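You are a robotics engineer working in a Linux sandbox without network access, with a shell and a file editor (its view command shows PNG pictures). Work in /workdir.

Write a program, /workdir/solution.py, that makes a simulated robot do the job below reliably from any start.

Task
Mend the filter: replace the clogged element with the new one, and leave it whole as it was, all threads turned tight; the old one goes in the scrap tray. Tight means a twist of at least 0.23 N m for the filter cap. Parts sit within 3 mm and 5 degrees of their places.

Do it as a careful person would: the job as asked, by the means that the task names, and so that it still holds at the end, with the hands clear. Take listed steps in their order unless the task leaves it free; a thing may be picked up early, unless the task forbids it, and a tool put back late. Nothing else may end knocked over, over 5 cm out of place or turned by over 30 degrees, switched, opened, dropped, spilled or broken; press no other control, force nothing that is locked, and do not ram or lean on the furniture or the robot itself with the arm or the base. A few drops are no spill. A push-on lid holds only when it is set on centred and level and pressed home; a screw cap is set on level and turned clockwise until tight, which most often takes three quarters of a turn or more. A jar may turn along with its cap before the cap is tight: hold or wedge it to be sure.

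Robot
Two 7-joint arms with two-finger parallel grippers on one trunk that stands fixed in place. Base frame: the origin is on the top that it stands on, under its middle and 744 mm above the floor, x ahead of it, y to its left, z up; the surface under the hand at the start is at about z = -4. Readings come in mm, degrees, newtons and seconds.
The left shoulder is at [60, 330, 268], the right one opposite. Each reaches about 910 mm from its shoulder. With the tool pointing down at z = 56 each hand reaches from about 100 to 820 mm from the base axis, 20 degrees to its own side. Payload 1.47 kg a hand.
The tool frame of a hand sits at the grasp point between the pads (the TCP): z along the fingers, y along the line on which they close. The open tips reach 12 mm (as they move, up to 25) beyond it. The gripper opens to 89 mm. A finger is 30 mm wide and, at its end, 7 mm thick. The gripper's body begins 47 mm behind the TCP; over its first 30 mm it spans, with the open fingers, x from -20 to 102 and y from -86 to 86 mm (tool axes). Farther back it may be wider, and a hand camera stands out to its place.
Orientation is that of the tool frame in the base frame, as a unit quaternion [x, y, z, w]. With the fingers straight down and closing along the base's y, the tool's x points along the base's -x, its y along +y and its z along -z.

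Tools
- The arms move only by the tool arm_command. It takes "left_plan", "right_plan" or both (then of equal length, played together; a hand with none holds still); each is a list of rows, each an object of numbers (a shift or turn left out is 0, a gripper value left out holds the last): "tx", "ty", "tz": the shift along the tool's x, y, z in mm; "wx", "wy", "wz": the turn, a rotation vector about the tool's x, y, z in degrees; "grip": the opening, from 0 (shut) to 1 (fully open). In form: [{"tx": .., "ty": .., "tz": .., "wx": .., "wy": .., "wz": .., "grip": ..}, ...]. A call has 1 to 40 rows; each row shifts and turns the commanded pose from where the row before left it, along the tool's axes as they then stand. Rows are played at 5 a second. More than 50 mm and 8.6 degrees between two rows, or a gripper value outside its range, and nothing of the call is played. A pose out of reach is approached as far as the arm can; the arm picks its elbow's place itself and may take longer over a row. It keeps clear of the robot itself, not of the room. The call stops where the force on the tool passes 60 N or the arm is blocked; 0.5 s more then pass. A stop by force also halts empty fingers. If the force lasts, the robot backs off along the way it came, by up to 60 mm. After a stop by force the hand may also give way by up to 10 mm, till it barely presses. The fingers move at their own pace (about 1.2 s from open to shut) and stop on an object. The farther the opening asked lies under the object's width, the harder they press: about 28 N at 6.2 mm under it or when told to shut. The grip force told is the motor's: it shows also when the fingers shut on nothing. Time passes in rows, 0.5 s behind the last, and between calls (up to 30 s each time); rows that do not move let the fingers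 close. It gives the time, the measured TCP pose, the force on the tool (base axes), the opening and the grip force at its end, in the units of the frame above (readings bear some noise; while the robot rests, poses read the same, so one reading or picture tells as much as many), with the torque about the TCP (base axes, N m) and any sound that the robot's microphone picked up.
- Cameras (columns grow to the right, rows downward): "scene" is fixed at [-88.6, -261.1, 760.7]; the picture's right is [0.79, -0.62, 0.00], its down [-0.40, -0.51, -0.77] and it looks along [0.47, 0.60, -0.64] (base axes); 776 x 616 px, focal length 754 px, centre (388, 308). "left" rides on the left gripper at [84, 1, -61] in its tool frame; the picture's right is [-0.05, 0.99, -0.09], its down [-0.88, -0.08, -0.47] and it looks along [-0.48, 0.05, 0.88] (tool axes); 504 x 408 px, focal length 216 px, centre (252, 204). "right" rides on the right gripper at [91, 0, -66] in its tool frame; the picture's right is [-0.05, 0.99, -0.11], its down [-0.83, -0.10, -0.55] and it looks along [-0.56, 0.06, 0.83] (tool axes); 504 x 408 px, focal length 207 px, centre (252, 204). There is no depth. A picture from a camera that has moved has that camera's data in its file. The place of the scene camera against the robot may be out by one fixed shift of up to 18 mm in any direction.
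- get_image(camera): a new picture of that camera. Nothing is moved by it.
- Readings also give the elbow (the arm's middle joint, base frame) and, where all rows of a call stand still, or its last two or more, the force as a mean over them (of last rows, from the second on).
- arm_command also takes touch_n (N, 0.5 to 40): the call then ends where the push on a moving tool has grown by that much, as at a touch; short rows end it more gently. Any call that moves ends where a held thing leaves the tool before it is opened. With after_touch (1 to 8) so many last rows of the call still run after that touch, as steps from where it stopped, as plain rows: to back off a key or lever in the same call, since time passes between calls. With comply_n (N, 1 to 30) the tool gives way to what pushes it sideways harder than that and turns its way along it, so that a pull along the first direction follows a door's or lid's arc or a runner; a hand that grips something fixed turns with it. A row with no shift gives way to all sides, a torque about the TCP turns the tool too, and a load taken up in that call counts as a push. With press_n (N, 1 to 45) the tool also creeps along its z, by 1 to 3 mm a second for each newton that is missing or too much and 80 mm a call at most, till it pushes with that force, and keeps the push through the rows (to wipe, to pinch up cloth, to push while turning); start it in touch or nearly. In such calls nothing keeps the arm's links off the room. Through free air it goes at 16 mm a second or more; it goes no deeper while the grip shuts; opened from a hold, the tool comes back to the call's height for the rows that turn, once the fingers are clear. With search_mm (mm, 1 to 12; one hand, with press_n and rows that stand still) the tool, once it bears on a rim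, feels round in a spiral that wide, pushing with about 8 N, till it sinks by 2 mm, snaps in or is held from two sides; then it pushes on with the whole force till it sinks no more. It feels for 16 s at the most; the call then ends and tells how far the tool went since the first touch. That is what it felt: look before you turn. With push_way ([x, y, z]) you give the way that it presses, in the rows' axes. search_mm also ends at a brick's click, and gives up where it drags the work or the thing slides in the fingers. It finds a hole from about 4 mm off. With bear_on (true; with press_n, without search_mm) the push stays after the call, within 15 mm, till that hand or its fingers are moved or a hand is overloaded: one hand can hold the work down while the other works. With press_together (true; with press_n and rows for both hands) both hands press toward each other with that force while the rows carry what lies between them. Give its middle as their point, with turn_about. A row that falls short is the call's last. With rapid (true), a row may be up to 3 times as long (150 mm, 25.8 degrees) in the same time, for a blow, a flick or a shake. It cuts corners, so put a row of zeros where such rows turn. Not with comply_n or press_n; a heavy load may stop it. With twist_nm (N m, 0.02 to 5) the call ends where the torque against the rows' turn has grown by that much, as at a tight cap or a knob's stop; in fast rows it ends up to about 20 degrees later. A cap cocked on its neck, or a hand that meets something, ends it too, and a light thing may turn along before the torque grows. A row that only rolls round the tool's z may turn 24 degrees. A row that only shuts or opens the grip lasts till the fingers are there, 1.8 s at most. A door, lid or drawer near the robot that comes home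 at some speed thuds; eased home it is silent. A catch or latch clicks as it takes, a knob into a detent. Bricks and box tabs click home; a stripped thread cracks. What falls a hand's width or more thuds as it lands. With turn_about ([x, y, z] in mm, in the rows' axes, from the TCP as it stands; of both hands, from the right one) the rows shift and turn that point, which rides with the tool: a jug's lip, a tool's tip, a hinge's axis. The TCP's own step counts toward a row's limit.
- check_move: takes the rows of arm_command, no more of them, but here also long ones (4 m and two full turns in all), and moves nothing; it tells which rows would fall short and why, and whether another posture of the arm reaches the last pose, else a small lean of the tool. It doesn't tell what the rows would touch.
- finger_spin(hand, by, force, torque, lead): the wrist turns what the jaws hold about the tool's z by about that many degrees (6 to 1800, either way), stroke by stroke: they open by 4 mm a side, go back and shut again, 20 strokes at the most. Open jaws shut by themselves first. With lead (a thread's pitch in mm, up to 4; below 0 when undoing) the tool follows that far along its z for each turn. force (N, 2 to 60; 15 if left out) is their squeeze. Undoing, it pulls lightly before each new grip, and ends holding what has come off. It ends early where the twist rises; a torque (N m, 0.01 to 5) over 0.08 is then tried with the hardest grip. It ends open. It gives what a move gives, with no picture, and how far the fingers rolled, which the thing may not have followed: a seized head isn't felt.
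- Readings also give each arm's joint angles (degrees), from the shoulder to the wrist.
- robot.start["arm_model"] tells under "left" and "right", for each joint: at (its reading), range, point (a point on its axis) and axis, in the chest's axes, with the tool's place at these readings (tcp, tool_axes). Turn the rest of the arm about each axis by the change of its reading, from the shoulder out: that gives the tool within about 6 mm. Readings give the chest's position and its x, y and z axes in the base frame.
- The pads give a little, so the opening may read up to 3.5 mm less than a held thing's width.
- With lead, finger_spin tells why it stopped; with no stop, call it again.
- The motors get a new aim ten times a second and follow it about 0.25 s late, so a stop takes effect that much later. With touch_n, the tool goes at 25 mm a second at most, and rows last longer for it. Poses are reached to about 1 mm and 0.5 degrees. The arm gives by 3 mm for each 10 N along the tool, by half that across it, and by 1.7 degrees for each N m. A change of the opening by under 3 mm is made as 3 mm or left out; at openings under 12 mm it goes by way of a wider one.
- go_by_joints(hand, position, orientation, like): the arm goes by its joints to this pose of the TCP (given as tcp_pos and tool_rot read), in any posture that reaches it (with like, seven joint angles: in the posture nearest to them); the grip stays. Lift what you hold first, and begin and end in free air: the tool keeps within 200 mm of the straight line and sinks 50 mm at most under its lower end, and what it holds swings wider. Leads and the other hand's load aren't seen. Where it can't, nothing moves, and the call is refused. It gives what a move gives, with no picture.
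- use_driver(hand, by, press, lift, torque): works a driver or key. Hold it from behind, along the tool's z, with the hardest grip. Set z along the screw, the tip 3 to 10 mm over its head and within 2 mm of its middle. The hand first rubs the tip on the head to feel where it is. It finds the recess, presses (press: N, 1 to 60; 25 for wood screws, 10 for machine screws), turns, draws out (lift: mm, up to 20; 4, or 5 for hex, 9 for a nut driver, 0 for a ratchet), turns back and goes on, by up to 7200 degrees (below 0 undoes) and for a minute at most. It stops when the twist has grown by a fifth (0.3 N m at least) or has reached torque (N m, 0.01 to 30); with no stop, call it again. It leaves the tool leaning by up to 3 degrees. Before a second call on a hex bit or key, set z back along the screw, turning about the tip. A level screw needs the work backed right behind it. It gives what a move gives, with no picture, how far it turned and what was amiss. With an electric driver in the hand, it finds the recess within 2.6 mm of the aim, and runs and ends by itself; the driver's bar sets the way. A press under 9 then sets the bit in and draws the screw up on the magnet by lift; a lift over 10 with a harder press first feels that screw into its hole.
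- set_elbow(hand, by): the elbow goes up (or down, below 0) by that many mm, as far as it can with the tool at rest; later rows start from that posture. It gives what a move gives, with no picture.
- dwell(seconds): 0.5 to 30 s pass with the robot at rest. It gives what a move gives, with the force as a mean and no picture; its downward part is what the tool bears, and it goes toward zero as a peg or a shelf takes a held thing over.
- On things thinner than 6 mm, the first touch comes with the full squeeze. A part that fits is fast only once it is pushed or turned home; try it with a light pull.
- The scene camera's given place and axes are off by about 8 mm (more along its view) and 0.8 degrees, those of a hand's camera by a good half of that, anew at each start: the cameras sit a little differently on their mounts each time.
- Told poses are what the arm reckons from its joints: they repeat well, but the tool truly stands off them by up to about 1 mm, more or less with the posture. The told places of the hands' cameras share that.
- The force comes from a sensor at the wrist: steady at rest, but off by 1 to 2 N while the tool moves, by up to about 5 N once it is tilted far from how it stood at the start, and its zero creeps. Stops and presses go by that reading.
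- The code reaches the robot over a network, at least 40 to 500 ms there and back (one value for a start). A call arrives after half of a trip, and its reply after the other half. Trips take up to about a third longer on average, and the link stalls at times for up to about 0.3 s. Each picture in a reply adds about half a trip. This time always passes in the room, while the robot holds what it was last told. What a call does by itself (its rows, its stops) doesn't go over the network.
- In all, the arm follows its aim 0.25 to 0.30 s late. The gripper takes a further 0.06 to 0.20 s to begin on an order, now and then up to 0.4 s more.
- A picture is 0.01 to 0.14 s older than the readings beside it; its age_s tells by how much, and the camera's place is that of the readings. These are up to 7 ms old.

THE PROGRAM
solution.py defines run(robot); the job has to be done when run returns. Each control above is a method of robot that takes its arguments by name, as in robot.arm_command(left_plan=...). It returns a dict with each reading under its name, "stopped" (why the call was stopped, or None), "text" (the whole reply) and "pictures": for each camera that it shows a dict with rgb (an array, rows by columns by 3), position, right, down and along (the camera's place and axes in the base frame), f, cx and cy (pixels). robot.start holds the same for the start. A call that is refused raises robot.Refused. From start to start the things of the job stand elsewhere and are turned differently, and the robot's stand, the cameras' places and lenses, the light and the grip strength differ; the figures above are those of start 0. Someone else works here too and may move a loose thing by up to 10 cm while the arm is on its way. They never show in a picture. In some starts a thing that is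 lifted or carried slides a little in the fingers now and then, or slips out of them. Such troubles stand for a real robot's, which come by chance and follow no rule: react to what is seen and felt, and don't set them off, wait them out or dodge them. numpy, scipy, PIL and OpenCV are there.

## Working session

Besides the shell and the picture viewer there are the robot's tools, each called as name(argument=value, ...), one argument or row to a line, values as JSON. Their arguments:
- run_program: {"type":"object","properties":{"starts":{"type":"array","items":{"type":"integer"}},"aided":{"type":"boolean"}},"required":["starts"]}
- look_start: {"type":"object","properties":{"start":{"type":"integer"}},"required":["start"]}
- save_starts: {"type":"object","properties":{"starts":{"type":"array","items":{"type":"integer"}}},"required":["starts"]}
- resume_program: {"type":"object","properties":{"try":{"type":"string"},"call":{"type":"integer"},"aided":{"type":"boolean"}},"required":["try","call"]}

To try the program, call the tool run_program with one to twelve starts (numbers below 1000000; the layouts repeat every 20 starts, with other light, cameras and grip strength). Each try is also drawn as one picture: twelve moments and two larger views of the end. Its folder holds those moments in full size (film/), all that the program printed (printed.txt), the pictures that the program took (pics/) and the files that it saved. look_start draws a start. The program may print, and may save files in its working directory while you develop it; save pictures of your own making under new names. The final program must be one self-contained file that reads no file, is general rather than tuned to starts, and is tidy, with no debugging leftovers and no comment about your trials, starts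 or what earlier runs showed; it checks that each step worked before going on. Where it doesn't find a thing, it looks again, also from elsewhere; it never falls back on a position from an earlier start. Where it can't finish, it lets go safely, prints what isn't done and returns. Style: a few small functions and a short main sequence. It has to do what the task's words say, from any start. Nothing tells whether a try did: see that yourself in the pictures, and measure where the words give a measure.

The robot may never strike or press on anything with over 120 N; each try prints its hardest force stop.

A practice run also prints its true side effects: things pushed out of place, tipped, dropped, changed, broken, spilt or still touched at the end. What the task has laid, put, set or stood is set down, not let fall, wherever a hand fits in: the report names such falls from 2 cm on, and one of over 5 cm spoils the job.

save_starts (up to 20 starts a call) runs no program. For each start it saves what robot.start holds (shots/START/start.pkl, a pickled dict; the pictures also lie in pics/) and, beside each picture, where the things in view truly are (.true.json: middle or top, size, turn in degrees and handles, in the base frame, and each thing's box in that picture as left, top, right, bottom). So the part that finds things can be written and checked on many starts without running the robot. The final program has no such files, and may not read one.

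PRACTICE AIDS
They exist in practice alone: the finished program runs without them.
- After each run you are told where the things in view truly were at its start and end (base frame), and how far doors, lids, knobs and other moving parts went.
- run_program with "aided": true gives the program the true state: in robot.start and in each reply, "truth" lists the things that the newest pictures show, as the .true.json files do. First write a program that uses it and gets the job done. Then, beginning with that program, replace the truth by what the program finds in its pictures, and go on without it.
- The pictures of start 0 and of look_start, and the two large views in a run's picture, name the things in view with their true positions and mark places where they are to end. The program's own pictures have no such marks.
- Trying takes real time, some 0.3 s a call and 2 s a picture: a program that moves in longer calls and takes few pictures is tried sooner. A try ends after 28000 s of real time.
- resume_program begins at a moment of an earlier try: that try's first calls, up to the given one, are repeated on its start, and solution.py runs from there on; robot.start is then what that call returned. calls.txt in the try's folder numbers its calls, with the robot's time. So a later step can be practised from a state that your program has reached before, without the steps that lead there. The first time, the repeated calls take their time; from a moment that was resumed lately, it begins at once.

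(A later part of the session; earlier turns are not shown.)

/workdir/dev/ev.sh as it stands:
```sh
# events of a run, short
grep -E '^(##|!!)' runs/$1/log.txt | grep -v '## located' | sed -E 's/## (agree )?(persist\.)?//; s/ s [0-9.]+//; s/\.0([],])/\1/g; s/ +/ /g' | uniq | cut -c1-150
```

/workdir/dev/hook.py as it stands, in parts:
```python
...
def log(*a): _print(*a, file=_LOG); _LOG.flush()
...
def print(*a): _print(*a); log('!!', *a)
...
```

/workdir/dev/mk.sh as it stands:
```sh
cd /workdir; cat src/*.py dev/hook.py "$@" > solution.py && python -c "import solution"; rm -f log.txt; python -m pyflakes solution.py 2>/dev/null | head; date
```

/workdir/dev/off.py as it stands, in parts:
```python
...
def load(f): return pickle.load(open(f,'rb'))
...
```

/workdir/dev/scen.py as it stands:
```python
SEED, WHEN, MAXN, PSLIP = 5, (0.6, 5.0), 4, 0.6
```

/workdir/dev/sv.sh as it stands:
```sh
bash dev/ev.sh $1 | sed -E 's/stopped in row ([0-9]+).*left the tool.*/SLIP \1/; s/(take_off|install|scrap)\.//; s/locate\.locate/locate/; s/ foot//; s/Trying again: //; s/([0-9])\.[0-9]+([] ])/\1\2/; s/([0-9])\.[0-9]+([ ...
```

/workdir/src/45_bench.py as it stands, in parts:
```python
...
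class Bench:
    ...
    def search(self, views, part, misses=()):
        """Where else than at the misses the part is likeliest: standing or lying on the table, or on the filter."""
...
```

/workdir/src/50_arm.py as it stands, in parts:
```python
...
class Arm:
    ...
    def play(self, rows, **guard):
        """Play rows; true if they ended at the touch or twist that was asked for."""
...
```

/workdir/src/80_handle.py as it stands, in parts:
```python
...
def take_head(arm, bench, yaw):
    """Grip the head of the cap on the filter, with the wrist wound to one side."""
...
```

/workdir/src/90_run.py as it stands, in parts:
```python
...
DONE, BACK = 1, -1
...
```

```bash
cd /workdir && grep -E "tighten|screw_on" runs/036_start331/log.txt | sed -E 's/j \[.*, (-?[0-9]+)\]/j7 \1/' | cut -c1-190 | tail -22; tail -14 runs/036_start331/calls.txt | cut -c1-250
```

```text
378 tighten.take_head.grip t 642.6 [533.3, 25.9, 171.3] F [-0.6, 0.1, -0.4] Tz 0.0 w 58.0 0.1 j7 115  
379 tighten.take_head.roll t 645.8 [533.8, 25.5, 171.4] F [-0.6, 0.2, 0.0] Tz -0.01 w 58.0 0.1 j7 -114  
380 screw_on.tighten.take_head t 646.9 [533.3, 25.7, 171.4] F [-0.2, 0.0, -0.3] Tz 0.0 w 58.0 0.1 j7 -113  
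382 tighten.turn_cap.roll t 653.4 [533.8, 25.0, 169.7] F [2.4, -0.6, -0.2] Tz 0.03 w 37.7 28.2 j7 115  
383 tighten.take_head.grip t 654.6 [532.8, 25.6, 169.7] F [-0.5, 0.3, 0.1] Tz 0.0 w 57.7 0.1 j7 115  
384 tighten.take_head.roll t 657.8 [533.3, 24.8, 169.3] F [-0.6, 0.2, 0.0] Tz 0.0 w 58.0 0.1 j7 -112  
385 screw_on.tighten.take_head t 658.9 [533.6, 26.0, 169.0] F [-0.2, 0.0, 0.0] Tz 0.0 w 57.7 0.0 j7 -113  
387 tighten.turn_cap.roll t 663.8 [534.4, 25.4, 167.7] F [-0.3, -0.2, 0.0] Tz -0.2 w 37.2 28.2 j7 33 stopped in row 15 (right hand): the torque grew by the amoun 
388 tighten.take_head.grip t 665.0 [534.4, 25.4, 167.7] F [-0.1, 0.0, -0.2] Tz 0.0 w 57.7 0.1 j7 33  
389 tighten.take_head.roll t 667.4 [534.9, 25.8, 167.2] F [-0.2, -0.2, 0.4] Tz 0.0 w 57.7 0.0 j7 -113  
390 screw_on.tighten.take_head t 668.4 [533.5, 25.5, 168.6] F [-0.2, -0.1, 0.3] Tz -0.01 w 57.7 0.0 j7 -112  
392 tighten.turn_cap.roll t 674.6 [533.5, 25.5, 168.5] F [-0.5, 0.1, 0.0] Tz 0.27 w 39.3 26.9 j7 -106  
393 tighten.turn_cap.roll t 678.4 [533.5, 25.6, 168.5] F [-0.3, -0.3, 0.0] Tz 0.32 w 39.3 27.9 j7 -98  
394 tighten.turn_cap.roll t 679.5 [533.4, 25.6, 168.5] F [-0.4, 0.5, -0.1] Tz -0.12 w 39.3 26.1 j7 -98 stopped in row 2 (right hand): the torque grew by the amount 
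395 screw_on.grip t 680.7 [533.4, 25.7, 168.4] F [-0.5, 0.0, 0.0] Tz 0.0 w 57.7 0.1 j7 -98  
396 screw_on.rise t 682.3 [532.9, 25.5, 208.4] F [-0.2, 0.3, -0.2] Tz -0.01 w 57.7 0.0 j7 -98  
398 screw_on.feel.approach t 686.2 [533.2, 25.3, 197.0] F [-0.4, 0.0, 0.4] Tz 0.01 w 57.7 0.2 j7 2  
399 screw_on.feel.grip t 687.8 [533.3, 25.3, 197.0] F [-0.6, 0.1, 0.3] Tz 0.01 w 0.0 23.1 j7 2  
400 screw_on.feel t 688.8 [533.6, 26.2, 197.9] F [-0.6, 0.0, -0.1] Tz 0.0 w 0.0 22.6 j7 2  
401 screw_on.feel.rise t 692.6 [533.6, 25.8, 178.7] F [-0.3, -0.1, 0.9] Tz 0.02 w 0.0 22.7 j7 2 stopped in row 16 (right hand): the force on the tool change 
402 screw_on.feel.rise t 694.1 [533.8, 26.1, 208.7] F [0.0, -0.1, -0.2] Tz -0.01 w 0.0 23.1 j7 2  
403 screw_on.feel.grip t 696.1 [533.9, 26.0, 208.5] F [0.1, -0.3, -0.1] Tz 0.0 w 88.9 0.1 j7 2  
393 678.4 s arm_command
394 679.5 s arm_command
395 680.7 s arm_command
396 682.3 s arm_command
397 682.5 s check_move
398 686.2 s arm_command
399 687.8 s arm_command
400 688.8 s arm_command
401 692.6 s arm_command
402 694.1 s arm_command
403 696.1 s arm_command
404 699.4 s arm_command
405 700.4 s go_by_joints
406 701.3 s arm_command
```

```bash
cd /workdir && python - <<'EOF'
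import glob,re
for d in sorted(glob.glob('runs/03[456]*')):
    L=[x for x in open(d+'/log.txt') if 'tighten.turn_cap' in x]
    o=[(re.search(r'Tz (\S+)',x)[1], re.search(r', (-?\d+)\] ',x.split(' j ')[1])[1], (re.search(r'row (\d+)',x) or [0,''])[1]) for x in L]
    k=[i for i,x in enumerate(o) if x[2]]
    if k: print(d[-3:],' '.join('%s@%s%s'%(a,b,c and '!'+c) for a,b,c in o[k[0]:]))
EOF
```

```text
141 -0.12@-43!8 0.25@-114 0.04@-108!14
142 -0.19@-70!6 0.16@-112 0.06@-111!4
143 -0.19@-38!9 0.26@-106 0.32@-98 -0.02@-95!7
144 -0.16@-44!8 0.23@-109 0.14@-101 -0.01@-93 0.09@-91!6
146 -0.2@-31!10 0.24@-114 -0.05@-108!14
147 -0.16@22!14 0.23@-114 0.26@-106 0.05@-104!5
149 -0.14@45!15 0.04@-107!16
150 -0.19@116!20 0.27@-112 0.36@-105 0.04@-102!9
302 -0.14@-71!6 0.27@-112 0.29@-104 -0.08@-104!4
303 -0.15@-37!9 0.24@-107 0.05@-100!15
306 -0.2@-35!9 0.26@-115 0.29@-107 0.03@-107!3
307 -0.16@28!14 0.22@-114 0.05@-109!13
312 -0.16@90!19 0.21@-106 0.09@-104!8
313 -0.08@-21!10 0.2@-109 0.19@-101 0.02@-98!8
314 -0.17@87!18 0.26@-102 0.37@-95 0.04@-89!15
315 -0.17@-103!3 -0.03@-110 0.16@-102 0.19@-94 0.04@-93!5
316 -0.1@-44!8 0.19@-109 0.29@-101 0.06@-94!16
318 -0.19@-92!4 0.27@-114 0.43@-106 0.06@-106!3
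319 -0.15@-39!9 0.2@-112 0.26@-104 -0.05@-98!13
311 0.0@27!14 0.26@-107 0.0@-101!13
320 -0.18@-55!7 0.2@-109 0.23@-101 0.0@-99!5
321 -0.15@-47!8 0.25@-114 0.29@-106 0.34@-98 0.21@-90 0.03@-89!3
322 -0.16@-68!6 0.22@-112 0.25@-104 0.06@-95 0.48@-88 -0.03@-88!3
323 -0.17@-38!8 0.32@-107 0.37@-99 0.09@-99!3
324 -0.19@-56!7 0.27@-108 0.35@-100 0.02@-98!7
325 -0.17@54!16 0.24@-113 0.26@-104 0.38@-97 -0.05@-96!3
328 0.13@17!14 0.11@-114 -0.11@-106 0.34@-99 -0.02@-96!7
330 -0.2@-104!3 0.26@-111 0.23@-103 0.01@-95 -0.01@-92!9
331 -0.2@33!15 0.27@-106 0.32@-98 -0.12@-98!2
333 -0.15@-20!10 0.19@-106 0.21@-98 0.04@-96!7
337 -0.23@75!18 0.33@-109 0.41@-101 0.04@-99!7
```

```bash
cd /workdir && cat > dev/undo.py <<'EOF'

_screw_on = screw_on
def screw_on(arm, bench):
    r = _screw_on(arm, bench)
    if r == DONE:
        take_head(arm, bench, 0); out = []
        for _ in range(14):
            arm.play([{'wz': -0.5}] * 3); out.append(arm.twist)
        print('undo', out)
    return r
EOF
echo "SEED, WHEN, MAXN, PSLIP = 11, (0.6, 4.0), 3, 0.4" > dev/scen.py; bash dev/mk.sh dev/scen.py dev/slip.py dev/undo.py
```

```text
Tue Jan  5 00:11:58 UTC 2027
```

run_program(
  starts=[340,343,345,349,351,352,353,354,355,356,357,358],
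  aided=true,
)

```text
start 340: the program ran to its end; ended at 656 s after 567 calls; force stops 0; side effects: diesel strainer on the floor; picture: runs/037_start340/film.png
truly, at the start (base frame, mm): new element middle [270.0, 303.0, 32.0], turned -62.0 degrees; filter cap middle [291.0, 160.0, 103.0], turned 177.0 degrees; diesel scrap top [379.0, 22.0, 0.0], turned -79.0 degrees; scrap tray middle [379.0, 22.0, 8.0], turned -79.0 degrees; leaflet middle [578.0, 255.0, 121.0], turned -94.0 degrees
truly, at the end (base frame, mm): new element middle [270.0, 303.0, 32.0], turned -62.0 degrees; retainer middle [161.0, -101.0, 2.0], turned -36.0 degrees; filter cap middle [141.0, 110.0, 42.0], turned -130.0 degrees; clogged element middle [290.0, 160.0, 72.0], turned -83.0 degrees; diesel scrap top [380.0, 22.0, 0.0], turned -79.0 degrees; scrap tray middle [380.0, 22.0, 8.0], turned -79.0 degrees
Trying again: something is in the way of the cap
Trying again: injected slip of the retainer
Trying again: the hand met something on its way to the retainer
Trying again: stopped in row 38 (right hand): the held thing left the tool; the commanded pose is now the measured one
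Trying again: injected slip of the strainer
Trying again: there is no pose in reach
Trying again: there is no pose in reach
Trying again: there is no pose in reach
Trying again: there is no pose in reach
Trying again: there is no pose in reach
Trying again: there is no pose in reach
Trying again: there is no pose in reach
CRASH RuntimeError('dev abort')

start 343: the program ran to its end; ended at 1180 s after 585 calls; force stops 1, the hardest at 79 N; side effects: none; picture: runs/037_start343/film.png
truly, at the start (base frame, mm): new element middle [204.0, 47.0, 33.0], turned 153.0 degrees; filter cap middle [318.0, -91.0, 113.0], turned -129.0 degrees; diesel scrap top [164.0, -174.0, -5.0], turned -53.0 degrees; leaflet middle [545.0, -92.0, 120.0], turned -107.0 degrees; scrap tray middle [164.0, -174.0, 3.0], turned -53.0 degrees
truly, at the end (base frame, mm): new element middle [319.0, -91.0, 77.0], turned 127.0 degrees; filter cap middle [318.0, -91.0, 110.0], turned 1.0 degrees; clogged element middle [166.0, -174.0, 36.0], turned -71.0 degrees; diesel scrap top [157.0, -180.0, -5.0], turned -51.0 degrees; leaflet middle [545.0, -92.0, 120.0], turned -107.0 degrees; scrap tray middle [157.0, -180.0, 3.0], turned -51.0 degrees
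Trying again: injected slip of the cap
Trying again: injected slip of the clogged element
Trying again: injected slip of the clogged element
Trying again: row 1 steps farther than a row can; nothing moved
undo [-0.28, -0.26, -0.28, -0.28, -0.27, -0.24, -0.23, -0.22, -0.2, -0.18, -0.11, -0.14, -0.13, -0.12]
Trying again: stopped in row 5 (right hand): the force on the tool passed its limit at 79 N (the readings are from after the stop); the commanded pose is now the measured one
The filter is mended.

start 345: the program ran to its end; ended at 957 s after 501 calls; force stops 0; side effects: none; picture: runs/037_start345/film.png
truly, at the start (base frame, mm): new element middle [352.0, 145.0, 32.0], turned -95.0 degrees; filter cap middle [311.0, 35.0, 102.0], turned -81.0 degrees; diesel scrap top [257.0, -143.0, -1.0], turned -96.0 degrees; scrap tray middle [257.0, -143.0, 8.0], turned -96.0 degrees; leaflet middle [612.0, 63.0, 119.0], turned -68.0 degrees
truly, at the end (base frame, mm): new element middle [311.0, 36.0, 73.0], turned -113.0 degrees; filter cap middle [311.0, 35.0, 102.0], turned -5.0 degrees; clogged element middle [260.0, -144.0, 36.0], turned -94.0 degrees; diesel scrap top [257.0, -143.0, -1.0], turned -96.0 degrees; scrap tray middle [257.0, -143.0, 8.0], turned -96.0 degrees; leaflet middle [612.0, 63.0, 119.0], turned -68.0 degrees
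Trying again: injected slip of the cap
Trying again: injected slip of the retainer
Trying again: injected slip of the strainer
Trying again: the strainer isn't between the fingers
undo [-0.19, -0.19, -0.18, -0.19, -0.18, -0.17, -0.16, -0.13, -0.12, -0.11, -0.1, -0.09, -0.08, -0.08]
Trying again: stopped in row 5 (right hand): the held thing left the tool; the commanded pose is now the measured one
The filter is mended.

start 349: the program ran to its end; ended at 1234 s after 583 calls; force stops 0; side effects: none; picture: runs/037_start349/film.png
truly, at the start (base frame, mm): new element middle [291.0, 277.0, 32.0], turned -120.0 degrees; filter cap middle [258.0, 139.0, 106.0], turned -88.0 degrees; diesel scrap top [160.0, -12.0, -2.0], turned -104.0 degrees; leaflet middle [500.0, 159.0, 133.0], turned -92.0 degrees; scrap tray middle [160.0, -12.0, 6.0], turned -104.0 degrees
truly, at the end (base frame, mm): new element middle [258.0, 140.0, 75.0], turned -122.0 degrees; filter cap middle [258.0, 139.0, 106.0], turned 25.0 degrees; clogged element middle [160.0, -9.0, 36.0], turned -83.0 degrees; diesel scrap top [160.0, -11.0, -2.0], turned -104.0 degrees; leaflet middle [500.0, 159.0, 133.0], turned -92.0 degrees; scrap tray middle [160.0, -11.0, 6.0], turned -104.0 degrees
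Trying again: injected slip of the cap
Trying again: injected slip of the retainer
Trying again: injected slip of the strainer
Trying again: the hand met something on its way to the retainer
undo [-0.13, -0.14, -0.14, -0.14, -0.14, -0.12, -0.12, -0.1, -0.09, -0.09, -0.08, -0.07, -0.06, -0.06]
Trying again: stopped in row 5 (right hand): the held thing left the tool; the commanded pose is now the measured one
The filter is mended.

start 351: the program ran to its end; ended at 939 s after 556 calls; force stops 0; side effects: none; picture: runs/037_start351/film.png
truly, at the start (base frame, mm): new element middle [418.0, -11.0, 33.0], turned 7.0 degrees; filter cap middle [535.0, 25.0, 107.0], turned 111.0 degrees; diesel scrap top [798.0, -21.0, -1.0], turned -35.0 degrees; leaflet middle [631.0, 284.0, 129.0], turned 5.0 degrees
truly, at the end (base frame, mm): new element middle [535.0, 25.0, 75.0], turned 40.0 degrees; filter cap middle [535.0, 25.0, 106.0], turned 65.0 degrees; clogged element middle [800.0, -20.0, 37.0], turned 51.0 degrees; diesel scrap top [798.0, -21.0, -1.0], turned -35.0 degrees
Trying again: injected slip of the new element
Trying again: injected slip of the new element
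Trying again: injected slip of the new element
undo [-0.36, -0.35, -0.36, -0.36, -0.35, -0.33, -0.31, -0.29, -0.27, -0.25, -0.24, -0.21, -0.2, -0.17]
Trying again: stopped in row 5 (right hand): the held thing left the tool; the commanded pose is now the measured one
The filter is mended.

start 352: the program ran to its end; ended at 822 s after 431 calls; force stops 0; side effects: the hand isn't clear of diesel clogged; picture: runs/037_start352/film.png
truly, at the start (base frame, mm): new element middle [237.0, 343.0, 30.0], turned 118.0 degrees; filter cap middle [250.0, 160.0, 99.0], turned -79.0 degrees; diesel scrap top [140.0, 42.0, -3.0], turned -77.0 degrees; leaflet middle [526.0, 207.0, 133.0], turned -64.0 degrees
truly, at the end (base frame, mm): new element middle [237.0, 343.0, 30.0], turned 118.0 degrees; strainer middle [401.0, -90.0, 1.0], turned -113.0 degrees; retainer middle [259.0, -90.0, -1.0], turned -70.0 degrees; filter cap middle [380.0, 50.0, 40.0], turned -98.0 degrees; clogged element middle [227.0, 86.0, 42.0], turned -76.0 degrees; diesel scrap top [140.0, 42.0, -3.0], turned -77.0 degrees; scrap tray middle [140.0, 42.0, 5.0], turned -77.0 degrees; leaflet middle [526.0, 207.0, 133.0], turned -64.0 degrees
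Trying again: injected slip of the retainer
Trying again: injected slip of the clogged element
Trying again: injected slip of the clogged element
Trying again: the hand met something on its way to the clogged element
Trying again: the hand met something on its way to the clogged element
Trying again: the hand met something on its way to the clogged element
Trying again: the hand met something on its way to the clogged element
Trying again: the hand met something on its way to the clogged element
Trying again: the hand met something on its way to the clogged element
Trying again: the hand met something on its way to the clogged element
Trying again: the hand met something on its way to the clogged element
Trying again: the hand met something on its way to the clogged element
Trying again: the hand met something on its way to the clogged element
CRASH RuntimeError('dev abort')

start 353: the program ran to its end; ended at 1347 s after 769 calls; force stops 0; side effects: none; picture: runs/037_start353/film.png
truly, at the start (base frame, mm): new element middle [178.0, 124.0, 38.0], turned 15.0 degrees; filter cap middle [243.0, 20.0, 113.0], turned 31.0 degrees; leaflet middle [523.0, 116.0, 130.0], turned -107.0 degrees
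truly, at the end (base frame, mm): new element middle [243.0, 21.0, 80.0], turned -43.0 degrees; filter cap middle [243.0, 20.0, 112.0], turned -159.0 degrees; clogged element middle [115.0, -170.0, 42.0], turned -109.0 degrees; diesel scrap top [118.0, -168.0, 3.0], turned -94.0 degrees; leaflet middle [523.0, 116.0, 130.0], turned -107.0 degrees; scrap tray middle [118.0, -168.0, 12.0], turned -94.0 degrees
Trying again: injected slip of the strainer
Trying again: injected slip of the retainer
Trying again: the retainer slid in the fingers
Trying again: stopped in row 7 (right hand): the held thing left the tool; the commanded pose is now the measured one
Trying again: stopped in row 13 (right hand): the held thing left the tool; the commanded pose is now the measured one
Trying again: stopped in row 9 (right hand): the held thing left the tool; the commanded pose is now the measured one
undo [-0.15, -0.15, -0.16, -0.14, -0.14, -0.12, -0.12, -0.12, -0.11, -0.08, -0.07, -0.06, -0.04, -0.05]
Trying again: stopped in row 4 (right hand): the held thing left the tool; the commanded pose is now the measured one
The filter is mended.

start 354: the program ran to its end; ended at 1020 s after 604 calls; force stops 0; side effects: none; picture: runs/037_start354/film.png
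truly, at the start (base frame, mm): new element middle [318.0, 288.0, 40.0], turned -122.0 degrees; filter cap middle [277.0, 172.0, 117.0], turned -85.0 degrees; diesel scrap top [145.0, -18.0, 3.0], turned -85.0 degrees; leaflet middle [577.0, 207.0, 140.0], turned -80.0 degrees; scrap tray middle [145.0, -18.0, 11.0], turned -85.0 degrees
truly, at the end (base frame, mm): new element middle [277.0, 173.0, 84.0], turned -175.0 degrees; filter cap middle [277.0, 172.0, 117.0], turned -34.0 degrees; clogged element middle [145.0, -19.0, 44.0], turned -122.0 degrees; diesel scrap top [145.0, -18.0, 3.0], turned -85.0 degrees; scrap tray middle [145.0, -18.0, 11.0], turned -85.0 degrees; leaflet middle [577.0, 207.0, 140.0], turned -80.0 degrees
Trying again: injected slip of the cap
Trying again: injected slip of the strainer
Trying again: injected slip of the new element
undo [-0.33, -0.34, -0.32, -0.34, -0.33, -0.3, -0.27, -0.28, -0.25, -0.23, -0.2, -0.17, -0.12, -0.14]
Trying again: stopped in row 5 (right hand): the held thing left the tool; the commanded pose is now the measured one
The filter is mended.

start 355: the program ran to its end; ended at 970 s after 515 calls; force stops 0; side effects: none; picture: runs/037_start355/film.png
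truly, at the start (base frame, mm): new element middle [256.0, 356.0, 28.0], turned -51.0 degrees; filter cap middle [278.0, 147.0, 98.0], turned 122.0 degrees; diesel scrap top [375.0, -18.0, -4.0], turned -80.0 degrees; scrap tray middle [375.0, -18.0, 4.0], turned -80.0 degrees; leaflet middle [580.0, 102.0, 116.0], turned -92.0 degrees
truly, at the end (base frame, mm): new element middle [278.0, 147.0, 67.0], turned -120.0 degrees; filter cap middle [278.0, 147.0, 97.0], turned 3.0 degrees; clogged element middle [375.0, -15.0, 32.0], turned -97.0 degrees; scrap tray middle [375.0, -18.0, 4.0], turned -80.0 degrees; leaflet middle [580.0, 102.0, 116.0], turned -92.0 degrees
Trying again: injected slip of the strainer
Trying again: injected slip of the strainer
Trying again: injected slip of the strainer
undo [-0.21, -0.2, -0.2, -0.19, -0.19, -0.18, -0.16, -0.15, -0.12, -0.12, -0.12, -0.11, -0.1, -0.08]
Trying again: stopped in row 6 (right hand): the held thing left the tool; the commanded pose is now the measured one
The filter is mended.

start 356: the program ran to its end; ended at 1092 s after 633 calls; force stops 1, the hardest at 68 N; side effects: none; picture: runs/037_start356/film.png
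truly, at the start (base frame, mm): new element middle [215.0, 207.0, 30.0], turned 122.0 degrees; filter cap middle [286.0, 90.0, 101.0], turned -99.0 degrees; diesel scrap top [247.0, -99.0, -2.0], turned -34.0 degrees; leaflet middle [517.0, 30.0, 123.0], turned -71.0 degrees; scrap tray middle [247.0, -99.0, 6.0], turned -34.0 degrees
truly, at the end (base frame, mm): new element middle [286.0, 91.0, 69.0], turned 91.0 degrees; filter cap middle [286.0, 90.0, 98.0], turned 179.0 degrees; clogged element middle [245.0, -100.0, 34.0], turned 6.0 degrees; diesel scrap top [246.0, -100.0, -2.0], turned -35.0 degrees; leaflet middle [517.0, 30.0, 123.0], turned -71.0 degrees; scrap tray middle [246.0, -100.0, 6.0], turned -35.0 degrees
Trying again: injected slip of the strainer
Trying again: injected slip of the clogged element
Trying again: injected slip of the new element
Trying again: stopped in row 10 (right hand): the held thing left the tool; the commanded pose is now the measured one
undo [-0.23, -0.23, -0.21, -0.23, -0.22, -0.21, -0.19, -0.17, -0.16, -0.15, -0.14, -0.12, -0.11, -0.09]
Trying again: stopped in row 4 (right hand): the force on the tool passed its limit at 68 N (the readings are from after the stop); the commanded pose is now the measured one
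The filter is mended.

start 357: the program ran to its end; ended at 1273 s after 645 calls; force stops 1, the hardest at 67 N; side effects: none; picture: runs/037_start357/film.png
truly, at the start (base frame, mm): new element middle [163.0, 180.0, 31.0], turned -108.0 degrees; filter cap middle [314.0, 94.0, 105.0], turned -93.0 degrees; diesel scrap top [287.0, -111.0, -4.0], turned -119.0 degrees; leaflet middle [565.0, -48.0, 119.0], turned -82.0 degrees
truly, at the end (base frame, mm): filter cap middle [314.0, 94.0, 105.0], turned -41.0 degrees; clogged element middle [290.0, -110.0, 35.0], turned 71.0 degrees; diesel scrap top [286.0, -112.0, -4.0], turned -119.0 degrees; scrap tray middle [286.0, -112.0, 4.0], turned -119.0 degrees; leaflet middle [565.0, -48.0, 119.0], turned -82.0 degrees
Trying again: injected slip of the cap
Trying again: injected slip of the clogged element
Trying again: injected slip of the strainer
undo [-0.14, -0.2, -0.16, -0.17, -0.2, -0.19, -0.17, -0.09, -0.14, -0.09, -0.08, -0.12, -0.1, -0.03]
Trying again: stopped in row 4 (right hand): the force on the tool passed its limit at 67 N (the readings are from after the stop); the commanded pose is now the measured one
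The filter is mended.

start 358: the program ran to its end; ended at 1681 s after 804 calls; force stops 1, the hardest at 66 N; side effects: none; picture: runs/037_start358/film.png
truly, at the start (base frame, mm): new element middle [326.0, 181.0, 31.0], turned 92.0 degrees; filter cap middle [305.0, 7.0, 100.0], turned 86.0 degrees; diesel scrap top [164.0, -145.0, 0.0], turned -96.0 degrees; leaflet middle [536.0, -101.0, 131.0], turned -105.0 degrees
truly, at the end (base frame, mm): new element middle [306.0, 7.0, 70.0], turned 90.0 degrees; filter cap middle [305.0, 7.0, 99.0], turned -54.0 degrees; clogged element middle [166.0, -145.0, 35.0], turned -115.0 degrees; diesel scrap top [164.0, -144.0, 0.0], turned -96.0 degrees; leaflet middle [536.0, -101.0, 131.0], turned -105.0 degrees; scrap tray middle [164.0, -144.0, 8.0], turned -96.0 degrees
Trying again: injected slip of the retainer
Trying again: the clogged element slid in the fingers
Trying again: the clogged element slid in the fingers
Trying again: the clogged element slid in the fingers
Trying again: the clogged element slid in the fingers
Trying again: the clogged element slid in the fingers
Trying again: the clogged element slid in the fingers
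Trying again: injected slip of the clogged element
Trying again: the clogged element slid in the fingers
Trying again: the clogged element slid in the fingers
Trying again: injected slip of the new element
undo [-0.22, -0.21, -0.22, -0.22, -0.22, -0.21, -0.19, -0.18, -0.16, -0.15, -0.14, -0.13, -0.12, -0.1]
Trying again: stopped in row 4 (right hand): the force on the tool passed its limit at 66 N (the readings are from after the stop); the commanded pose is now the measured one
The filter is mended.
```

```bash
cd /workdir && python - <<'EOF'
import glob,re
for d in sorted(glob.glob('runs/037*')):
    A=open(d+'/log.txt').readlines()
    L=[x for x in A if 'tighten.turn_cap' in x]
    o=[(re.search(r'Tz (\S+)',x)[1], re.search(r', (-?\d+)\] ',x.split(' j ')[1])[1], (re.search(r'row (\d+)',x) or [0,''])[1], re.search(r' w (\S+)',x)[1]) for x in L]
    k=[i for i,x in enumerate(o) if x[2]]
    if k:
        print(d[-3:],' '.join('%s@%s%s(%s)'%(a,b,c and '!'+c,w) for a,b,c,w in o[k[0]-2:]))
        print('    ',[x for x in A if x.startswith('!! undo')][0].strip())
EOF
grep -E "screw_on|tighten" runs/037_start349/log.txt | sed -E 's/j \[.*, (-?[0-9]+)\]/j7 \1/' | cut -c1-160 | tail -42
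```

```text
343 0.05@119(41.6) 0.02@119(41.6) -0.18@-33!9(41.6) 0.28@-101(41.9) 0.31@-94(41.9) 0.06@-94!3(41.9)
     !! undo [-0.28, -0.26, -0.28, -0.28, -0.27, -0.24, -0.23, -0.22, -0.2, -0.18, -0.11, -0.14, -0.13, -0.12]
345 0.04@120(37.4) -0.01@120(36.6) -0.13@60!17(36.6) 0.21@-113(36.6) -0.08@-108!10(36.3)
     !! undo [-0.19, -0.19, -0.18, -0.19, -0.18, -0.17, -0.16, -0.13, -0.12, -0.11, -0.1, -0.09, -0.08, -0.08]
349 0.03@121(38.9) 0.01@122(39.2) -0.15@44!15(38.9) 0.07@-108!16(36.4)
     !! undo [-0.13, -0.14, -0.14, -0.14, -0.14, -0.12, -0.12, -0.1, -0.09, -0.09, -0.08, -0.07, -0.06, -0.06]
351 -0.07@115(37.9) 0.01@116(37.9) -0.05@33!15(34.8) -0.06@-107!15(39.6)
     !! undo [-0.36, -0.35, -0.36, -0.36, -0.35, -0.33, -0.31, -0.29, -0.27, -0.25, -0.24, -0.21, -0.2, -0.17]
353 0.05@122(40.3) 0.01@121(40.3) -0.14@-17!10(40.3) -0.06@-106(35.6) 0.21@-98(35.3) 0.06@-95!9(34.9)
     !! undo [-0.15, -0.15, -0.16, -0.14, -0.14, -0.12, -0.12, -0.12, -0.11, -0.08, -0.07, -0.06, -0.04, -0.05]
354 -0.01@117(37.1) 0.0@117(37.1) -0.19@88!19(36.8) 0.3@-109(42.0) 0.34@-100(42.0) 0.06@-99!7(42.0)
     !! undo [-0.33, -0.34, -0.32, -0.34, -0.33, -0.3, -0.27, -0.28, -0.25, -0.23, -0.2, -0.17, -0.12, -0.14]
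355 -0.01@118(32.3) -0.01@118(32.3) -0.15@-99!3(32.3) 0.2@-108(36.3) 0.31@-100(35.3) 0.1@-92(33.3) 0.02@-90!8(32.3)
     !! undo [-0.21, -0.2, -0.2, -0.19, -0.19, -0.18, -0.16, -0.15, -0.12, -0.12, -0.12, -0.11, -0.1, -0.08]
356 0.02@123(34.3) 0.02@123(34.0) -0.17@-40!8(34.0) 0.23@-109(35.4) 0.3@-101(34.3) 0.46@-93(32.3) -0.05@-93!2(32.3)
     !! undo [-0.23, -0.23, -0.21, -0.23, -0.22, -0.21, -0.19, -0.17, -0.16, -0.15, -0.14, -0.12, -0.11, -0.09]
357 -0.05@117(39.6) -0.02@118(39.2) -0.2@84!19(39.2) 0.08@-114!16(40.0)
     !! undo [-0.14, -0.2, -0.16, -0.17, -0.2, -0.19, -0.17, -0.09, -0.14, -0.09, -0.08, -0.12, -0.1, -0.03]
358 0.0@118(36.9) -0.05@119(36.9) -0.17@-88!5(36.9) 0.16@-113(31.9) -0.08@-110!9(31.9)
     !! undo [-0.22, -0.21, -0.22, -0.22, -0.22, -0.21, -0.19, -0.18, -0.16, -0.15, -0.14, -0.13, -0.12, -0.1]
529 tighten.turn_cap.roll t 1120.2 [257.7, 139.8, 176.4] F [-3.5, -0.3, 0.6] Tz 0.04 w 38.9 27.8 j7 121  
530 tighten.take_head.grip t 1121.7 [258.9, 139.8, 176.5] F [-0.5, 0.9, 0.0] Tz 0.02 w 58.0 0.1 j7 121  
531 tighten.take_head.roll t 1125.2 [258.9, 139.4, 175.5] F [-0.7, 1.1, 0.0] Tz 0.01 w 58.0 0.0 j7 -116  
532 screw_on.tighten.take_head t 1126.6 [257.6, 139.3, 176.7] F [-0.5, 0.7, 0.0] Tz 0.02 w 58.0 0.1 j7 -115  
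534 tighten.turn_cap.roll t 1133.4 [258.3, 138.7, 174.8] F [1.2, -0.9, 0.0] Tz 0.03 w 38.9 27.7 j7 121  
535 tighten.take_head.grip t 1135.0 [257.3, 139.5, 174.6] F [-0.3, 1.3, 0.0] Tz 0.02 w 58.0 0.3 j7 121  
536 tighten.take_head.roll t 1138.5 [257.3, 139.2, 175.7] F [-0.4, 1.1, 0.1] Tz 0.0 w 58.0 0.1 j7 -116  
537 screw_on.tighten.take_head t 1140.0 [258.1, 139.4, 174.3] F [-0.6, 1.2, -0.3] Tz 0.0 w 58.0 0.0 j7 -114  
539 tighten.turn_cap.roll t 1146.7 [257.5, 139.6, 172.2] F [-1.2, -0.2, 0.3] Tz 0.01 w 39.2 27.9 j7 122  
540 tighten.take_head.grip t 1148.5 [257.6, 139.7, 172.1] F [-0.5, 1.0, 0.0] Tz 0.0 w 58.3 0.1 j7 122  
541 tighten.take_head.roll t 1152.1 [258.0, 140.1, 172.1] F [-1.2, 1.1, 0.0] Tz 0.01 w 58.3 0.0 j7 -116  
542 screw_on.tighten.take_head t 1153.4 [257.9, 139.1, 172.1] F [-0.7, 1.1, -0.1] Tz 0.01 w 58.3 0.1 j7 -115  
544 tighten.turn_cap.roll t 1159.4 [258.0, 139.0, 170.9] F [-0.7, 0.9, 0.0] Tz -0.15 w 38.9 27.6 j7 44 stopped in row 15 (right hand): the torque grew by the am
545 tighten.take_head.grip t 1161.2 [258.0, 139.0, 170.9] F [-0.5, 1.0, -0.1] Tz 0.01 w 58.7 0.0 j7 44  
546 tighten.take_head.roll t 1164.0 [258.3, 138.8, 170.7] F [-0.5, 0.9, -0.2] Tz 0.01 w 58.7 0.1 j7 -115  
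547 screw_on.tighten.take_head t 1165.3 [257.4, 139.7, 170.8] F [-0.6, 1.1, -0.2] Tz 0.01 w 58.7 0.1 j7 -114  
549 tighten.turn_cap.roll t 1171.4 [257.5, 139.2, 170.8] F [-0.7, 1.1, 0.0] Tz 0.07 w 36.4 27.4 j7 -108 stopped in row 16 (right hand): the torque grew by the a
550 screw_on.grip t 1173.0 [257.5, 139.2, 170.8] F [-0.5, 1.3, -0.3] Tz 0.01 w 58.7 0.0 j7 -108  
551 screw_on.rise t 1175.0 [256.8, 139.0, 210.9] F [-0.4, 1.1, -0.2] Tz 0.02 w 58.7 0.0 j7 -109  
553 screw_on.feel.approach t 1179.6 [258.8, 139.3, 201.4] F [-0.5, 1.1, -0.3] Tz 0.01 w 58.7 0.1 j7 3  
554 screw_on.feel.grip t 1181.6 [258.8, 139.4, 201.5] F [-0.6, 1.0, -0.3] Tz 0.02 w 0.0 20.6 j7 3  
555 screw_on.feel t 1183.0 [257.7, 139.9, 201.5] F [-0.4, 1.1, -0.2] Tz 0.01 w 0.0 20.9 j7 3  
556 screw_on.feel.rise t 1187.3 [257.9, 139.3, 179.9] F [-0.4, 0.8, 0.6] Tz 0.02 w 0.0 21.8 j7 4 stopped in row 17 (right hand): the force on the tool change 
557 screw_on.feel.rise t 1189.1 [258.2, 139.0, 209.7] F [-0.4, 0.9, -0.6] Tz 0.02 w 0.0 21.4 j7 3  
558 screw_on.feel.grip t 1191.6 [258.1, 139.0, 209.4] F [-0.4, 1.0, -0.4] Tz 0.01 w 88.9 0.0 j7 3  
560 screw_on.take_head.approach t 1193.5 [257.8, 139.6, 196.4] F [-0.4, 1.1, 0.0] Tz 0.01 w 88.9 0.1 j7 3  
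562 screw_on.take_head.close_on t 1196.9 [258.0, 139.4, 189.3] F [-0.4, 1.1, -0.1] Tz 0.02 w 58.7 0.0 j7 4  
563 screw_on.take_head.close_on t 1199.5 [258.1, 139.7, 171.0] F [-0.2, 1.1, -0.3] Tz 0.01 w 58.7 0.0 j7 4  
565 screw_on t 1202.8 [258.2, 139.7, 171.2] F [-0.6, 1.0, -0.5] Tz -0.13 w 35.6 27.8 j7 3  
566 screw_on t 1204.4 [258.2, 139.7, 171.2] F [-0.5, 1.0, -0.2] Tz -0.14 w 35.6 28.2 j7 1  
567 screw_on t 1206.0 [258.2, 139.7, 171.2] F [-0.8, 1.0, -0.1] Tz -0.14 w 35.6 28.2 j7 0  
568 screw_on t 1207.6 [258.2, 139.7, 171.3] F [-0.6, 1.2, -0.1] Tz -0.14 w 35.6 27.7 j7 -2  
569 screw_on t 1209.2 [258.2, 139.7, 171.3] F [-0.7, 1.0, -0.1] Tz -0.14 w 35.6 28.1 j7 -3  
570 screw_on t 1210.8 [258.2, 139.7, 171.3] F [-0.7, 1.0, -0.1] Tz -0.12 w 35.6 28.0 j7 -5  
571 screw_on t 1212.4 [258.2, 139.7, 171.3] F [-0.7, 1.1, -0.2] Tz -0.12 w 35.6 28.0 j7 -6  
572 screw_on t 1214.0 [258.2, 139.7, 171.3] F [-0.8, 1.0, -0.1] Tz -0.1 w 35.6 28.1 j7 -8  
573 screw_on t 1215.6 [258.2, 139.7, 171.3] F [-0.8, 0.9, 0.0] Tz -0.09 w 35.6 28.1 j7 -9  
574 screw_on t 1217.2 [258.2, 139.7, 171.3] F [-0.6, 0.9, -0.1] Tz -0.09 w 35.6 28.6 j7 -11  
575 screw_on t 1218.8 [258.1, 139.7, 171.4] F [-0.9, 0.8, 0.1] Tz -0.08 w 35.6 27.9 j7 -12  
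576 screw_on t 1220.4 [258.1, 139.7, 171.4] F [-0.4, 1.0, 0.0] Tz -0.07 w 35.6 27.8 j7 -14  
577 screw_on t 1222.0 [258.1, 139.7, 171.4] F [-0.3, 1.0, -0.1] Tz -0.06 w 35.6 28.5 j7 -15  
578 screw_on t 1223.5 [258.1, 139.7, 171.4] F [-0.6, 0.7, -0.3] Tz -0.06 w 35.6 27.9 j7 -17  
```

```bash
cd /workdir && python - <<'EOF'
import pickle,glob,json
p=pickle.load(open('runs/037_start349/start.pk','rb'))
for o in p['truth']: print(o)
print([k for k in p])
EOF
ls runs | cut -d_ -f1 | uniq -c | tr '\n' ' '; ls dev; grep -l -i "twist\|torque" dev/* bak/*.py 2>/dev/null
```

```text
{'name': 'new element', 'centre': [291.0, 277.0, 32.0], 'size': [55.0, 55.0, 78.0], 'yaw': -120.0, 'tilt': 0, 'foot_top_z': [-7.0, 71.0]}
{'name': 'filter cap', 'centre': [258.0, 139.0, 106.0], 'size': [79.0, 79.0, 99.0], 'yaw': -88.0, 'tilt': 0, 'foot_top_z': [56.0, 156.0]}
{'name': 'diesel scrap', 'top': [160.0, -12.0, -2.0], 'size': [152.0, 118.0], 'yaw': -104.0}
{'name': 'leaflet', 'centre': [500.0, 159.0, 133.0], 'size': [443.0, 203.0, 280.0], 'yaw': -92.0, 'tilt': 0, 'foot_top_z': [-7.0, 273.0]}
{'name': 'scrap tray', 'centre': [160.0, -12.0, 6.0], 'size': [157.0, 123.0, 26.0], 'yaw': -104.0, 'tilt': 0, 'foot_top_z': [-7.0, 19.0]}
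['stopped', 'text', 't', 'left_tcp_pos', 'left_tool_rot', 'left_force', 'left_wrist_torque', 'left_gripper_width', 'left_gripper_force', 'left_joint angles', 'left_elbow', 'right_tcp_pos', 'right_tool_rot', 'right_force', 'right_wrist_torque', 'right_gripper_width', 'right_gripper_force', 'right_joint angles', 'right_elbow', 'chest position', 'chest axes', 'truth', 'pictures', 'arm_model']
      1 015      10 018      12 019      12 021      12 025      12 026      12 027      12 028       1 029       1 030      12 031       1 032      12 033      12 034      12 035      12 036      12 037 a1.py
cal.pkl
cal2.pkl
cal3.pkl
col.py
cs.py
depth.py
e1.py
e2.py
e3.py
e4.py
e5.py
e6.py
e7.py
ed.py
ev.sh
fin.py
gh.py
hook.py
inj.py
jt.sh
lg.sh
lib0.py
lying.pkl
mk.sh
mkset.py
mont.py
off.py
pk.py
scen.py
slip.py
smoke.py
st.py
sv.sh
t1.py
t10.py
t11.py
t12.py
t13.py
t14.py
t15.py
t16.py
t17.py
t18.py
t19.py
t2.py
t20.py
t21.py
t22.py
t23.py
t24.py
t25.py
t26.py
t27.py
t28.py
t29.py
t3.py
t30.py
t31.py
t32.py
t33.py
t34.py
t35.py
t4.py
t5.py
t6.py
t7.py
t8.py
t9.py
tray.py
undo.py
dev/a1.py
dev/e6.py
dev/hook.py
dev/lib0.py
dev/smoke.py
dev/undo.py
bak/final1.py
bak/v1.py
```

```bash
cd /workdir && grep -B9 -A3 "in the way of the cap" runs/037_start340/log.txt | cut -c1-200; echo; grep -B5 -A2 "steps farther" runs/037_start343/log.txt | cut -c1-200; echo; bash dev/sv.sh 037_start358 | sed -n '/locate clogged/,/locate new/p'
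```

```text
92 take_off.unscrew.rise t 158.7 [289.8, 160.0, 182.8] F [-0.3, -0.5, -1.0] Tz -0.01 w 32.8 28.0 j [50, 17, 16, 104, -5, 60, -117]  
93 set_aside.approach.reaches CHECK every row is in reach
94 take_off.set_aside.approach t 161.7 [290.1, 160.1, 251.4] F [-0.2, -0.2, -0.5] Tz 0.0 w 32.8 28.1 j [50, 14, 17, 96, -4, 71, -117]  
95 take_off.set_aside.approach t 166.2 [140.1, 109.9, 146.4] F [0.0, -0.3, -0.5] Tz 0.01 w 31.9 28.1 j [59, 2, 21, 130, -1, 48, 1]  
96 check_hold.holds.grip t 167.1 [140.3, 110.0, 146.5] F [0.3, -0.4, -0.7] Tz 0.01 w 31.9 27.9 j [59, 2, 21, 130, -1, 48, 1]  
97 take_off.set_aside.check_hold PIC
98 set_aside.set_down.lower t 169.6 [139.6, 109.9, 121.9] F [-0.3, -0.1, -1.0] Tz 0.01 w 31.9 27.9 j [59, 4, 21, 131, -2, 44, 2]  
99 set_aside.set_down.lower t 173.5 [139.9, 111.2, 111.1] F [0.0, -0.8, 0.9] Tz 0.0 w 32.3 27.8 j [59, 6, 21, 131, -3, 43, 2] stopped in row 16 (right hand): the force on the tool change 
## lower 8.95 [-0.1   1.19  8.95]
!! Trying again: something is in the way of the cap
100 regain.holds.grip t 174.4 [139.9, 111.2, 111.1] F [0.1, -0.6, 0.9] Tz 0.01 w 32.3 27.8 j [59, 6, 21, 131, -3, 43, 2]  
101 set_aside.approach.reaches CHECK every row is in reach
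102 take_off.set_aside.approach t 176.6 [139.6, 110.1, 146.7] F [0.0, -0.2, -1.2] Tz 0.0 w 32.3 27.9 j [59, 2, 21, 129, -1, 49, 1]  

314 scrap.pick.close_on t 632.9 [105.9, 26.4, 43.8] F [-0.5, 0.1, 0.8] Tz 0.05 w 67.5 0.0 j [55, 24, 33, 124, -21, 69, 38]  
315 scrap.pick.close_on t 635.2 [106.3, 18.8, 27.6] F [-0.7, 0.0, 0.8] Tz 0.06 w 67.5 0.1 j [57, 24, 31, 125, -21, 66, 38]  
316 close_on.grips.grip t 637.4 [106.3, 19.0, 27.8] F [-1.0, 0.3, 1.0] Tz 0.08 w 56.8 27.6 j [57, 24, 31, 125, -21, 66, 38]  
317 set_aside.approach.reaches CHECK every row is in reach
318 scrap.set_aside.approach t 646.9 [107.5, 16.8, 337.4] F [-1.0, 0.4, -0.1] Tz 0.08 w 56.8 27.9 j [53, 0, 35, 98, -8, 111, 22]  
!! Trying again: row 1 steps farther than a row can; nothing moved
319 regain.holds.grip t 648.4 [107.6, 16.7, 337.3] F [-1.3, 0.4, -0.5] Tz 0.1 w 56.8 27.4 j [53, 0, 35, 98, -8, 111, 22]  
320 set_aside.approach.reaches CHECK every row is in reach

locate clogged [306 6 35] tilt 0.5 A 0.85 | ([305, 7], [34, 106], 0)
check_hold clogged [ 166 -141 41] tilt 17.1 A 0.74 | ([165, -145], [41, 112], 0)
check_hold clogged [ 165 -144 40] tilt 0.1 A 0.55 | ([165, -145], [41, 112], 0)
!! the clogged slid in the fingers
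set_aside.check_hold clogged [ 299 -273 41] tilt 15.8 A 0.81 | ([302, -263], [31, 119], 17)
set_aside.check_hold clogged [ 300 -269 40] tilt 0.3 A 0.52 | ([302, -263], [31, 119], 17)
!! the clogged slid in the fingers
lower 0 [0 0.66 0]
locate clogged [ 301 -209 -3] tilt 0.1 A 0.97 | ([301, -209], [-4, 67], 0)
check_hold clogged [ 166 -143 41] tilt 16.4 A 0.75 | ([165, -145], [40, 111], 0)
check_hold clogged [ 165 -145 39] tilt 0.5 A 0.49 | ([165, -145], [40, 111], 0)
!! the clogged slid in the fingers
set_aside.check_hold clogged [ 238 -312 40] tilt 14.9 A 0.80 | ([244, -305], [30, 118], 16)
set_aside.check_hold clogged [ 240 -310 39] tilt 0.2 A 0.51 | ([244, -305], [30, 118], 16)
!! the clogged slid in the fingers
lower 0 [0 0.13 0]
locate clogged [ 320 -129 -3] tilt 0.1 A 0.94 | ([320, -130], [-4, 67], 0)
check_hold clogged [ 167 -141 41] tilt 17.0 A 0.74 | ([166, -145], [40, 112], 0)
check_hold clogged [ 166 -144 40] tilt 0.3 A 0.53 | ([166, -145], [40, 112], 0)
!! the clogged slid in the fingers
set_aside.check_hold clogged [ 300 -273 39] tilt 14.8 A 0.81 | ([303, -264], [30, 117], 16)
set_aside.check_hold clogged [ 301 -270 39] tilt 0.4 A 0.56 | ([303, -264], [30, 117], 16)
!! the clogged slid in the fingers
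lower 1 [-0 0.19 1]
locate clogged [ 300 -250 -3] tilt 0.1 A 0.96 | ([300, -250], [-4, 67], 0)
!! INJECT slip clogged [ 242 -202 101]
!! injected slip of the clogged
locate clogged [ 298 -220 24] tilt 108.3 A 0.35 | ([301, -250], [-4, 67], 0)
locate clogged [ 301 -250 -3] tilt 0.1 A 0.96 | ([301, -250], [-4, 67], 0)
check_hold clogged [ 166 -142 41] tilt 16.3 A 0.75 | ([165, -145], [40, 111], 0)
check_hold clogged [ 165 -145 39] tilt 0.3 A 0.51 | ([165, -145], [40, 111], 0)
!! the clogged slid in the fingers
set_aside.check_hold clogged [ 277 -388 40] tilt 16.5 A 0.83 | ([284, -395], [30, 118], 16)
set_aside.check_hold clogged [ 279 -390 39] tilt 0.2 A 0.63 | ([284, -395], [30, 118], 16)
!! the clogged slid in the fingers
lower 1 [ 0 -0.89 1]
locate clogged [ 300 -411 -3] tilt 0.1 A 0.97 | ([301, -411], [-4, 67], 0)
lower 0 [ 0 -0.12 0]
locate clogged [ 166 -145 0] tilt 0.1 A 0.90 | ([166, -145], [0, 71], 0)
locate new [326 180 -3] tilt 0.2 A 0.92 | ([326, 181], [-4, 67], 0)
locate clogged [ 166. -145 0] tilt 0.2 A 0.88 | ([166, -145], [0, 71], 0)
locate new [341 165. -3] tilt 0.1 A 0.91 | ([341, 165], [-4, 67], 0)
```

```bash
cd /workdir && bash dev/sv.sh 037_start340 | sed -n '/INJECT slip strainer/,$p' | head -12;  grep -m1 -B3 "no pose in reach" runs/037_start340/log.txt | cut -c1-250; bash dev/sv.sh 037_start352 | sed -n '/INJECT slip clogged/,$p' | head -14; grep -E "pick.close_on t" runs/037_start352/log.txt | tail -10 | cut -c1-150
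```

```text
!! INJECT slip strainer [273 89 150]
!! injected slip of the strainer
locate strainer [273 87 -0] tilt 15.3 A 0.23 | ([-587, 141], [-744, -728], 180)
locate strainer [ 160 -101 -13] tilt 19.3 A 0.37 | ([-587, 141], [-744, -728], 180)
locate strainer [261 296 4] tilt 63.9 A 0.66 | ([-587, 141], [-744, -728], 180)
locate strainer [ 696 -216 11] tilt 61.7 A 0.09 | ([-587, 141], [-744, -728], 180)
locate strainer [121 294 18] tilt 45.0 A 0.37 | ([-587, 141], [-744, -728], 180)
!! there is no pose in reach
355 inspect.approach.reaches CHECK right hand would fall short: row 9, 10, 11, 12, 13, 14, 15, 16, 17, 18, 19 (row 9: the arm would meet the robot's body; short by 29.0 mm and 17.0 degrees; another posture of the arm reaches the last p
356 inspect.approach.reaches CHECK right hand would fall short: row 8, 9, 10, 11, 12, 13, 14, 15 (row 8: the arm would meet the robot's body; short by 57.0 mm and 27.0 degrees; another posture of the arm reaches the last pose)
357 inspect.approach.reaches CHECK right hand would fall short: row 9, 10, 11, 12, 13, 14, 15, 16 (row 9: the arm would meet the robot's body; short by 23.0 mm and 14.0 degrees; another posture of the arm reaches the last pose)
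!! Trying again: there is no pose in reach
!! INJECT slip clogged [211 117 141]
!! injected slip of the clogged
locate clogged [249 159 33] tilt 0.1 A 0.84 | ([250, 159], [33, 106], 0)
!! INJECT slip clogged [172. 74 129]
!! injected slip of the clogged
locate clogged [206 87 12] tilt 34.3 A 0.83 | ([227, 86], [-7, 91], 34)
!! the hand met something on its way to the clogged
locate clogged [206 87 12] tilt 34.2 A 0.84 | ([227, 86], [-7, 91], 34)
!! the hand met something on its way to the clogged
locate clogged [206 87 12] tilt 34.2 A 0.82 | ([227, 86], [-7, 91], 34)
!! the hand met something on its way to the clogged
locate clogged [206 87 12] tilt 34.1 A 0.84 | ([227, 86], [-7, 91], 34)
!! the hand met something on its way to the clogged
locate clogged [206 87 12] tilt 34.1 A 0.83 | ([227, 86], [-7, 91], 34)
357 scrap.pick.close_on t 689.1 [236.0, 85.7, 84.3] F [-0.5, -0.3, 0.1] Tz -0.02 w 61.9 0.0 j [61, 9, 6, 132, -2, 39, -109]  
358 scrap.pick.close_on t 691.2 [236.6, 86.2, 75.9] F [-0.7, -0.9, 1.8] Tz 0.0 w 61.9 0.1 j [60, 10, 7, 132, -2, 37, -109] stopped in row 6 (right han
375 scrap.pick.close_on t 719.9 [236.3, 85.3, 84.1] F [-0.5, -0.1, 0.3] Tz -0.02 w 61.9 0.1 j [59, 10, 8, 132, -2, 39, 72]  
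376 scrap.pick.close_on t 721.9 [236.6, 85.6, 76.0] F [-1.0, -0.5, 1.1] Tz 0.0 w 61.9 0.1 j [59, 10, 8, 132, -2, 38, 72] stopped in row 5 (right hand)
393 scrap.pick.close_on t 750.5 [236.8, 86.2, 84.7] F [-0.2, -0.1, 0.5] Tz -0.01 w 61.9 0.1 j [60, 10, 7, 131, -2, 39, -108]  
394 scrap.pick.close_on t 752.5 [237.1, 86.1, 75.9] F [-0.5, -0.6, 1.8] Tz -0.01 w 61.9 0.0 j [59, 11, 8, 132, -2, 37, -108] stopped in row 5 (right h
411 scrap.pick.close_on t 786.3 [252.8, 85.7, 78.2] F [-0.1, 0.3, 1.0] Tz 0.04 w 61.9 0.1 j [69, 33, -24, 104, 44, 84, -153]  
412 scrap.pick.close_on t 788.0 [251.4, 85.3, 75.4] F [-0.1, 0.3, 1.5] Tz 0.07 w 61.9 0.1 j [69, 34, -23, 105, 44, 84, -153] stopped in row 4 (right h
429 scrap.pick.close_on t 818.2 [222.3, 86.6, 76.7] F [-0.3, -0.7, 0.4] Tz 0.03 w 61.9 0.1 j [91, 10, -13, 135, -46, 40, 120]  
430 scrap.pick.close_on t 820.0 [224.3, 86.7, 71.3] F [-0.1, -2.5, 0.7] Tz 0.0 w 61.5 0.1 j [91, 11, -13, 135, -47, 39, 121] stopped in row 5 (right h
```

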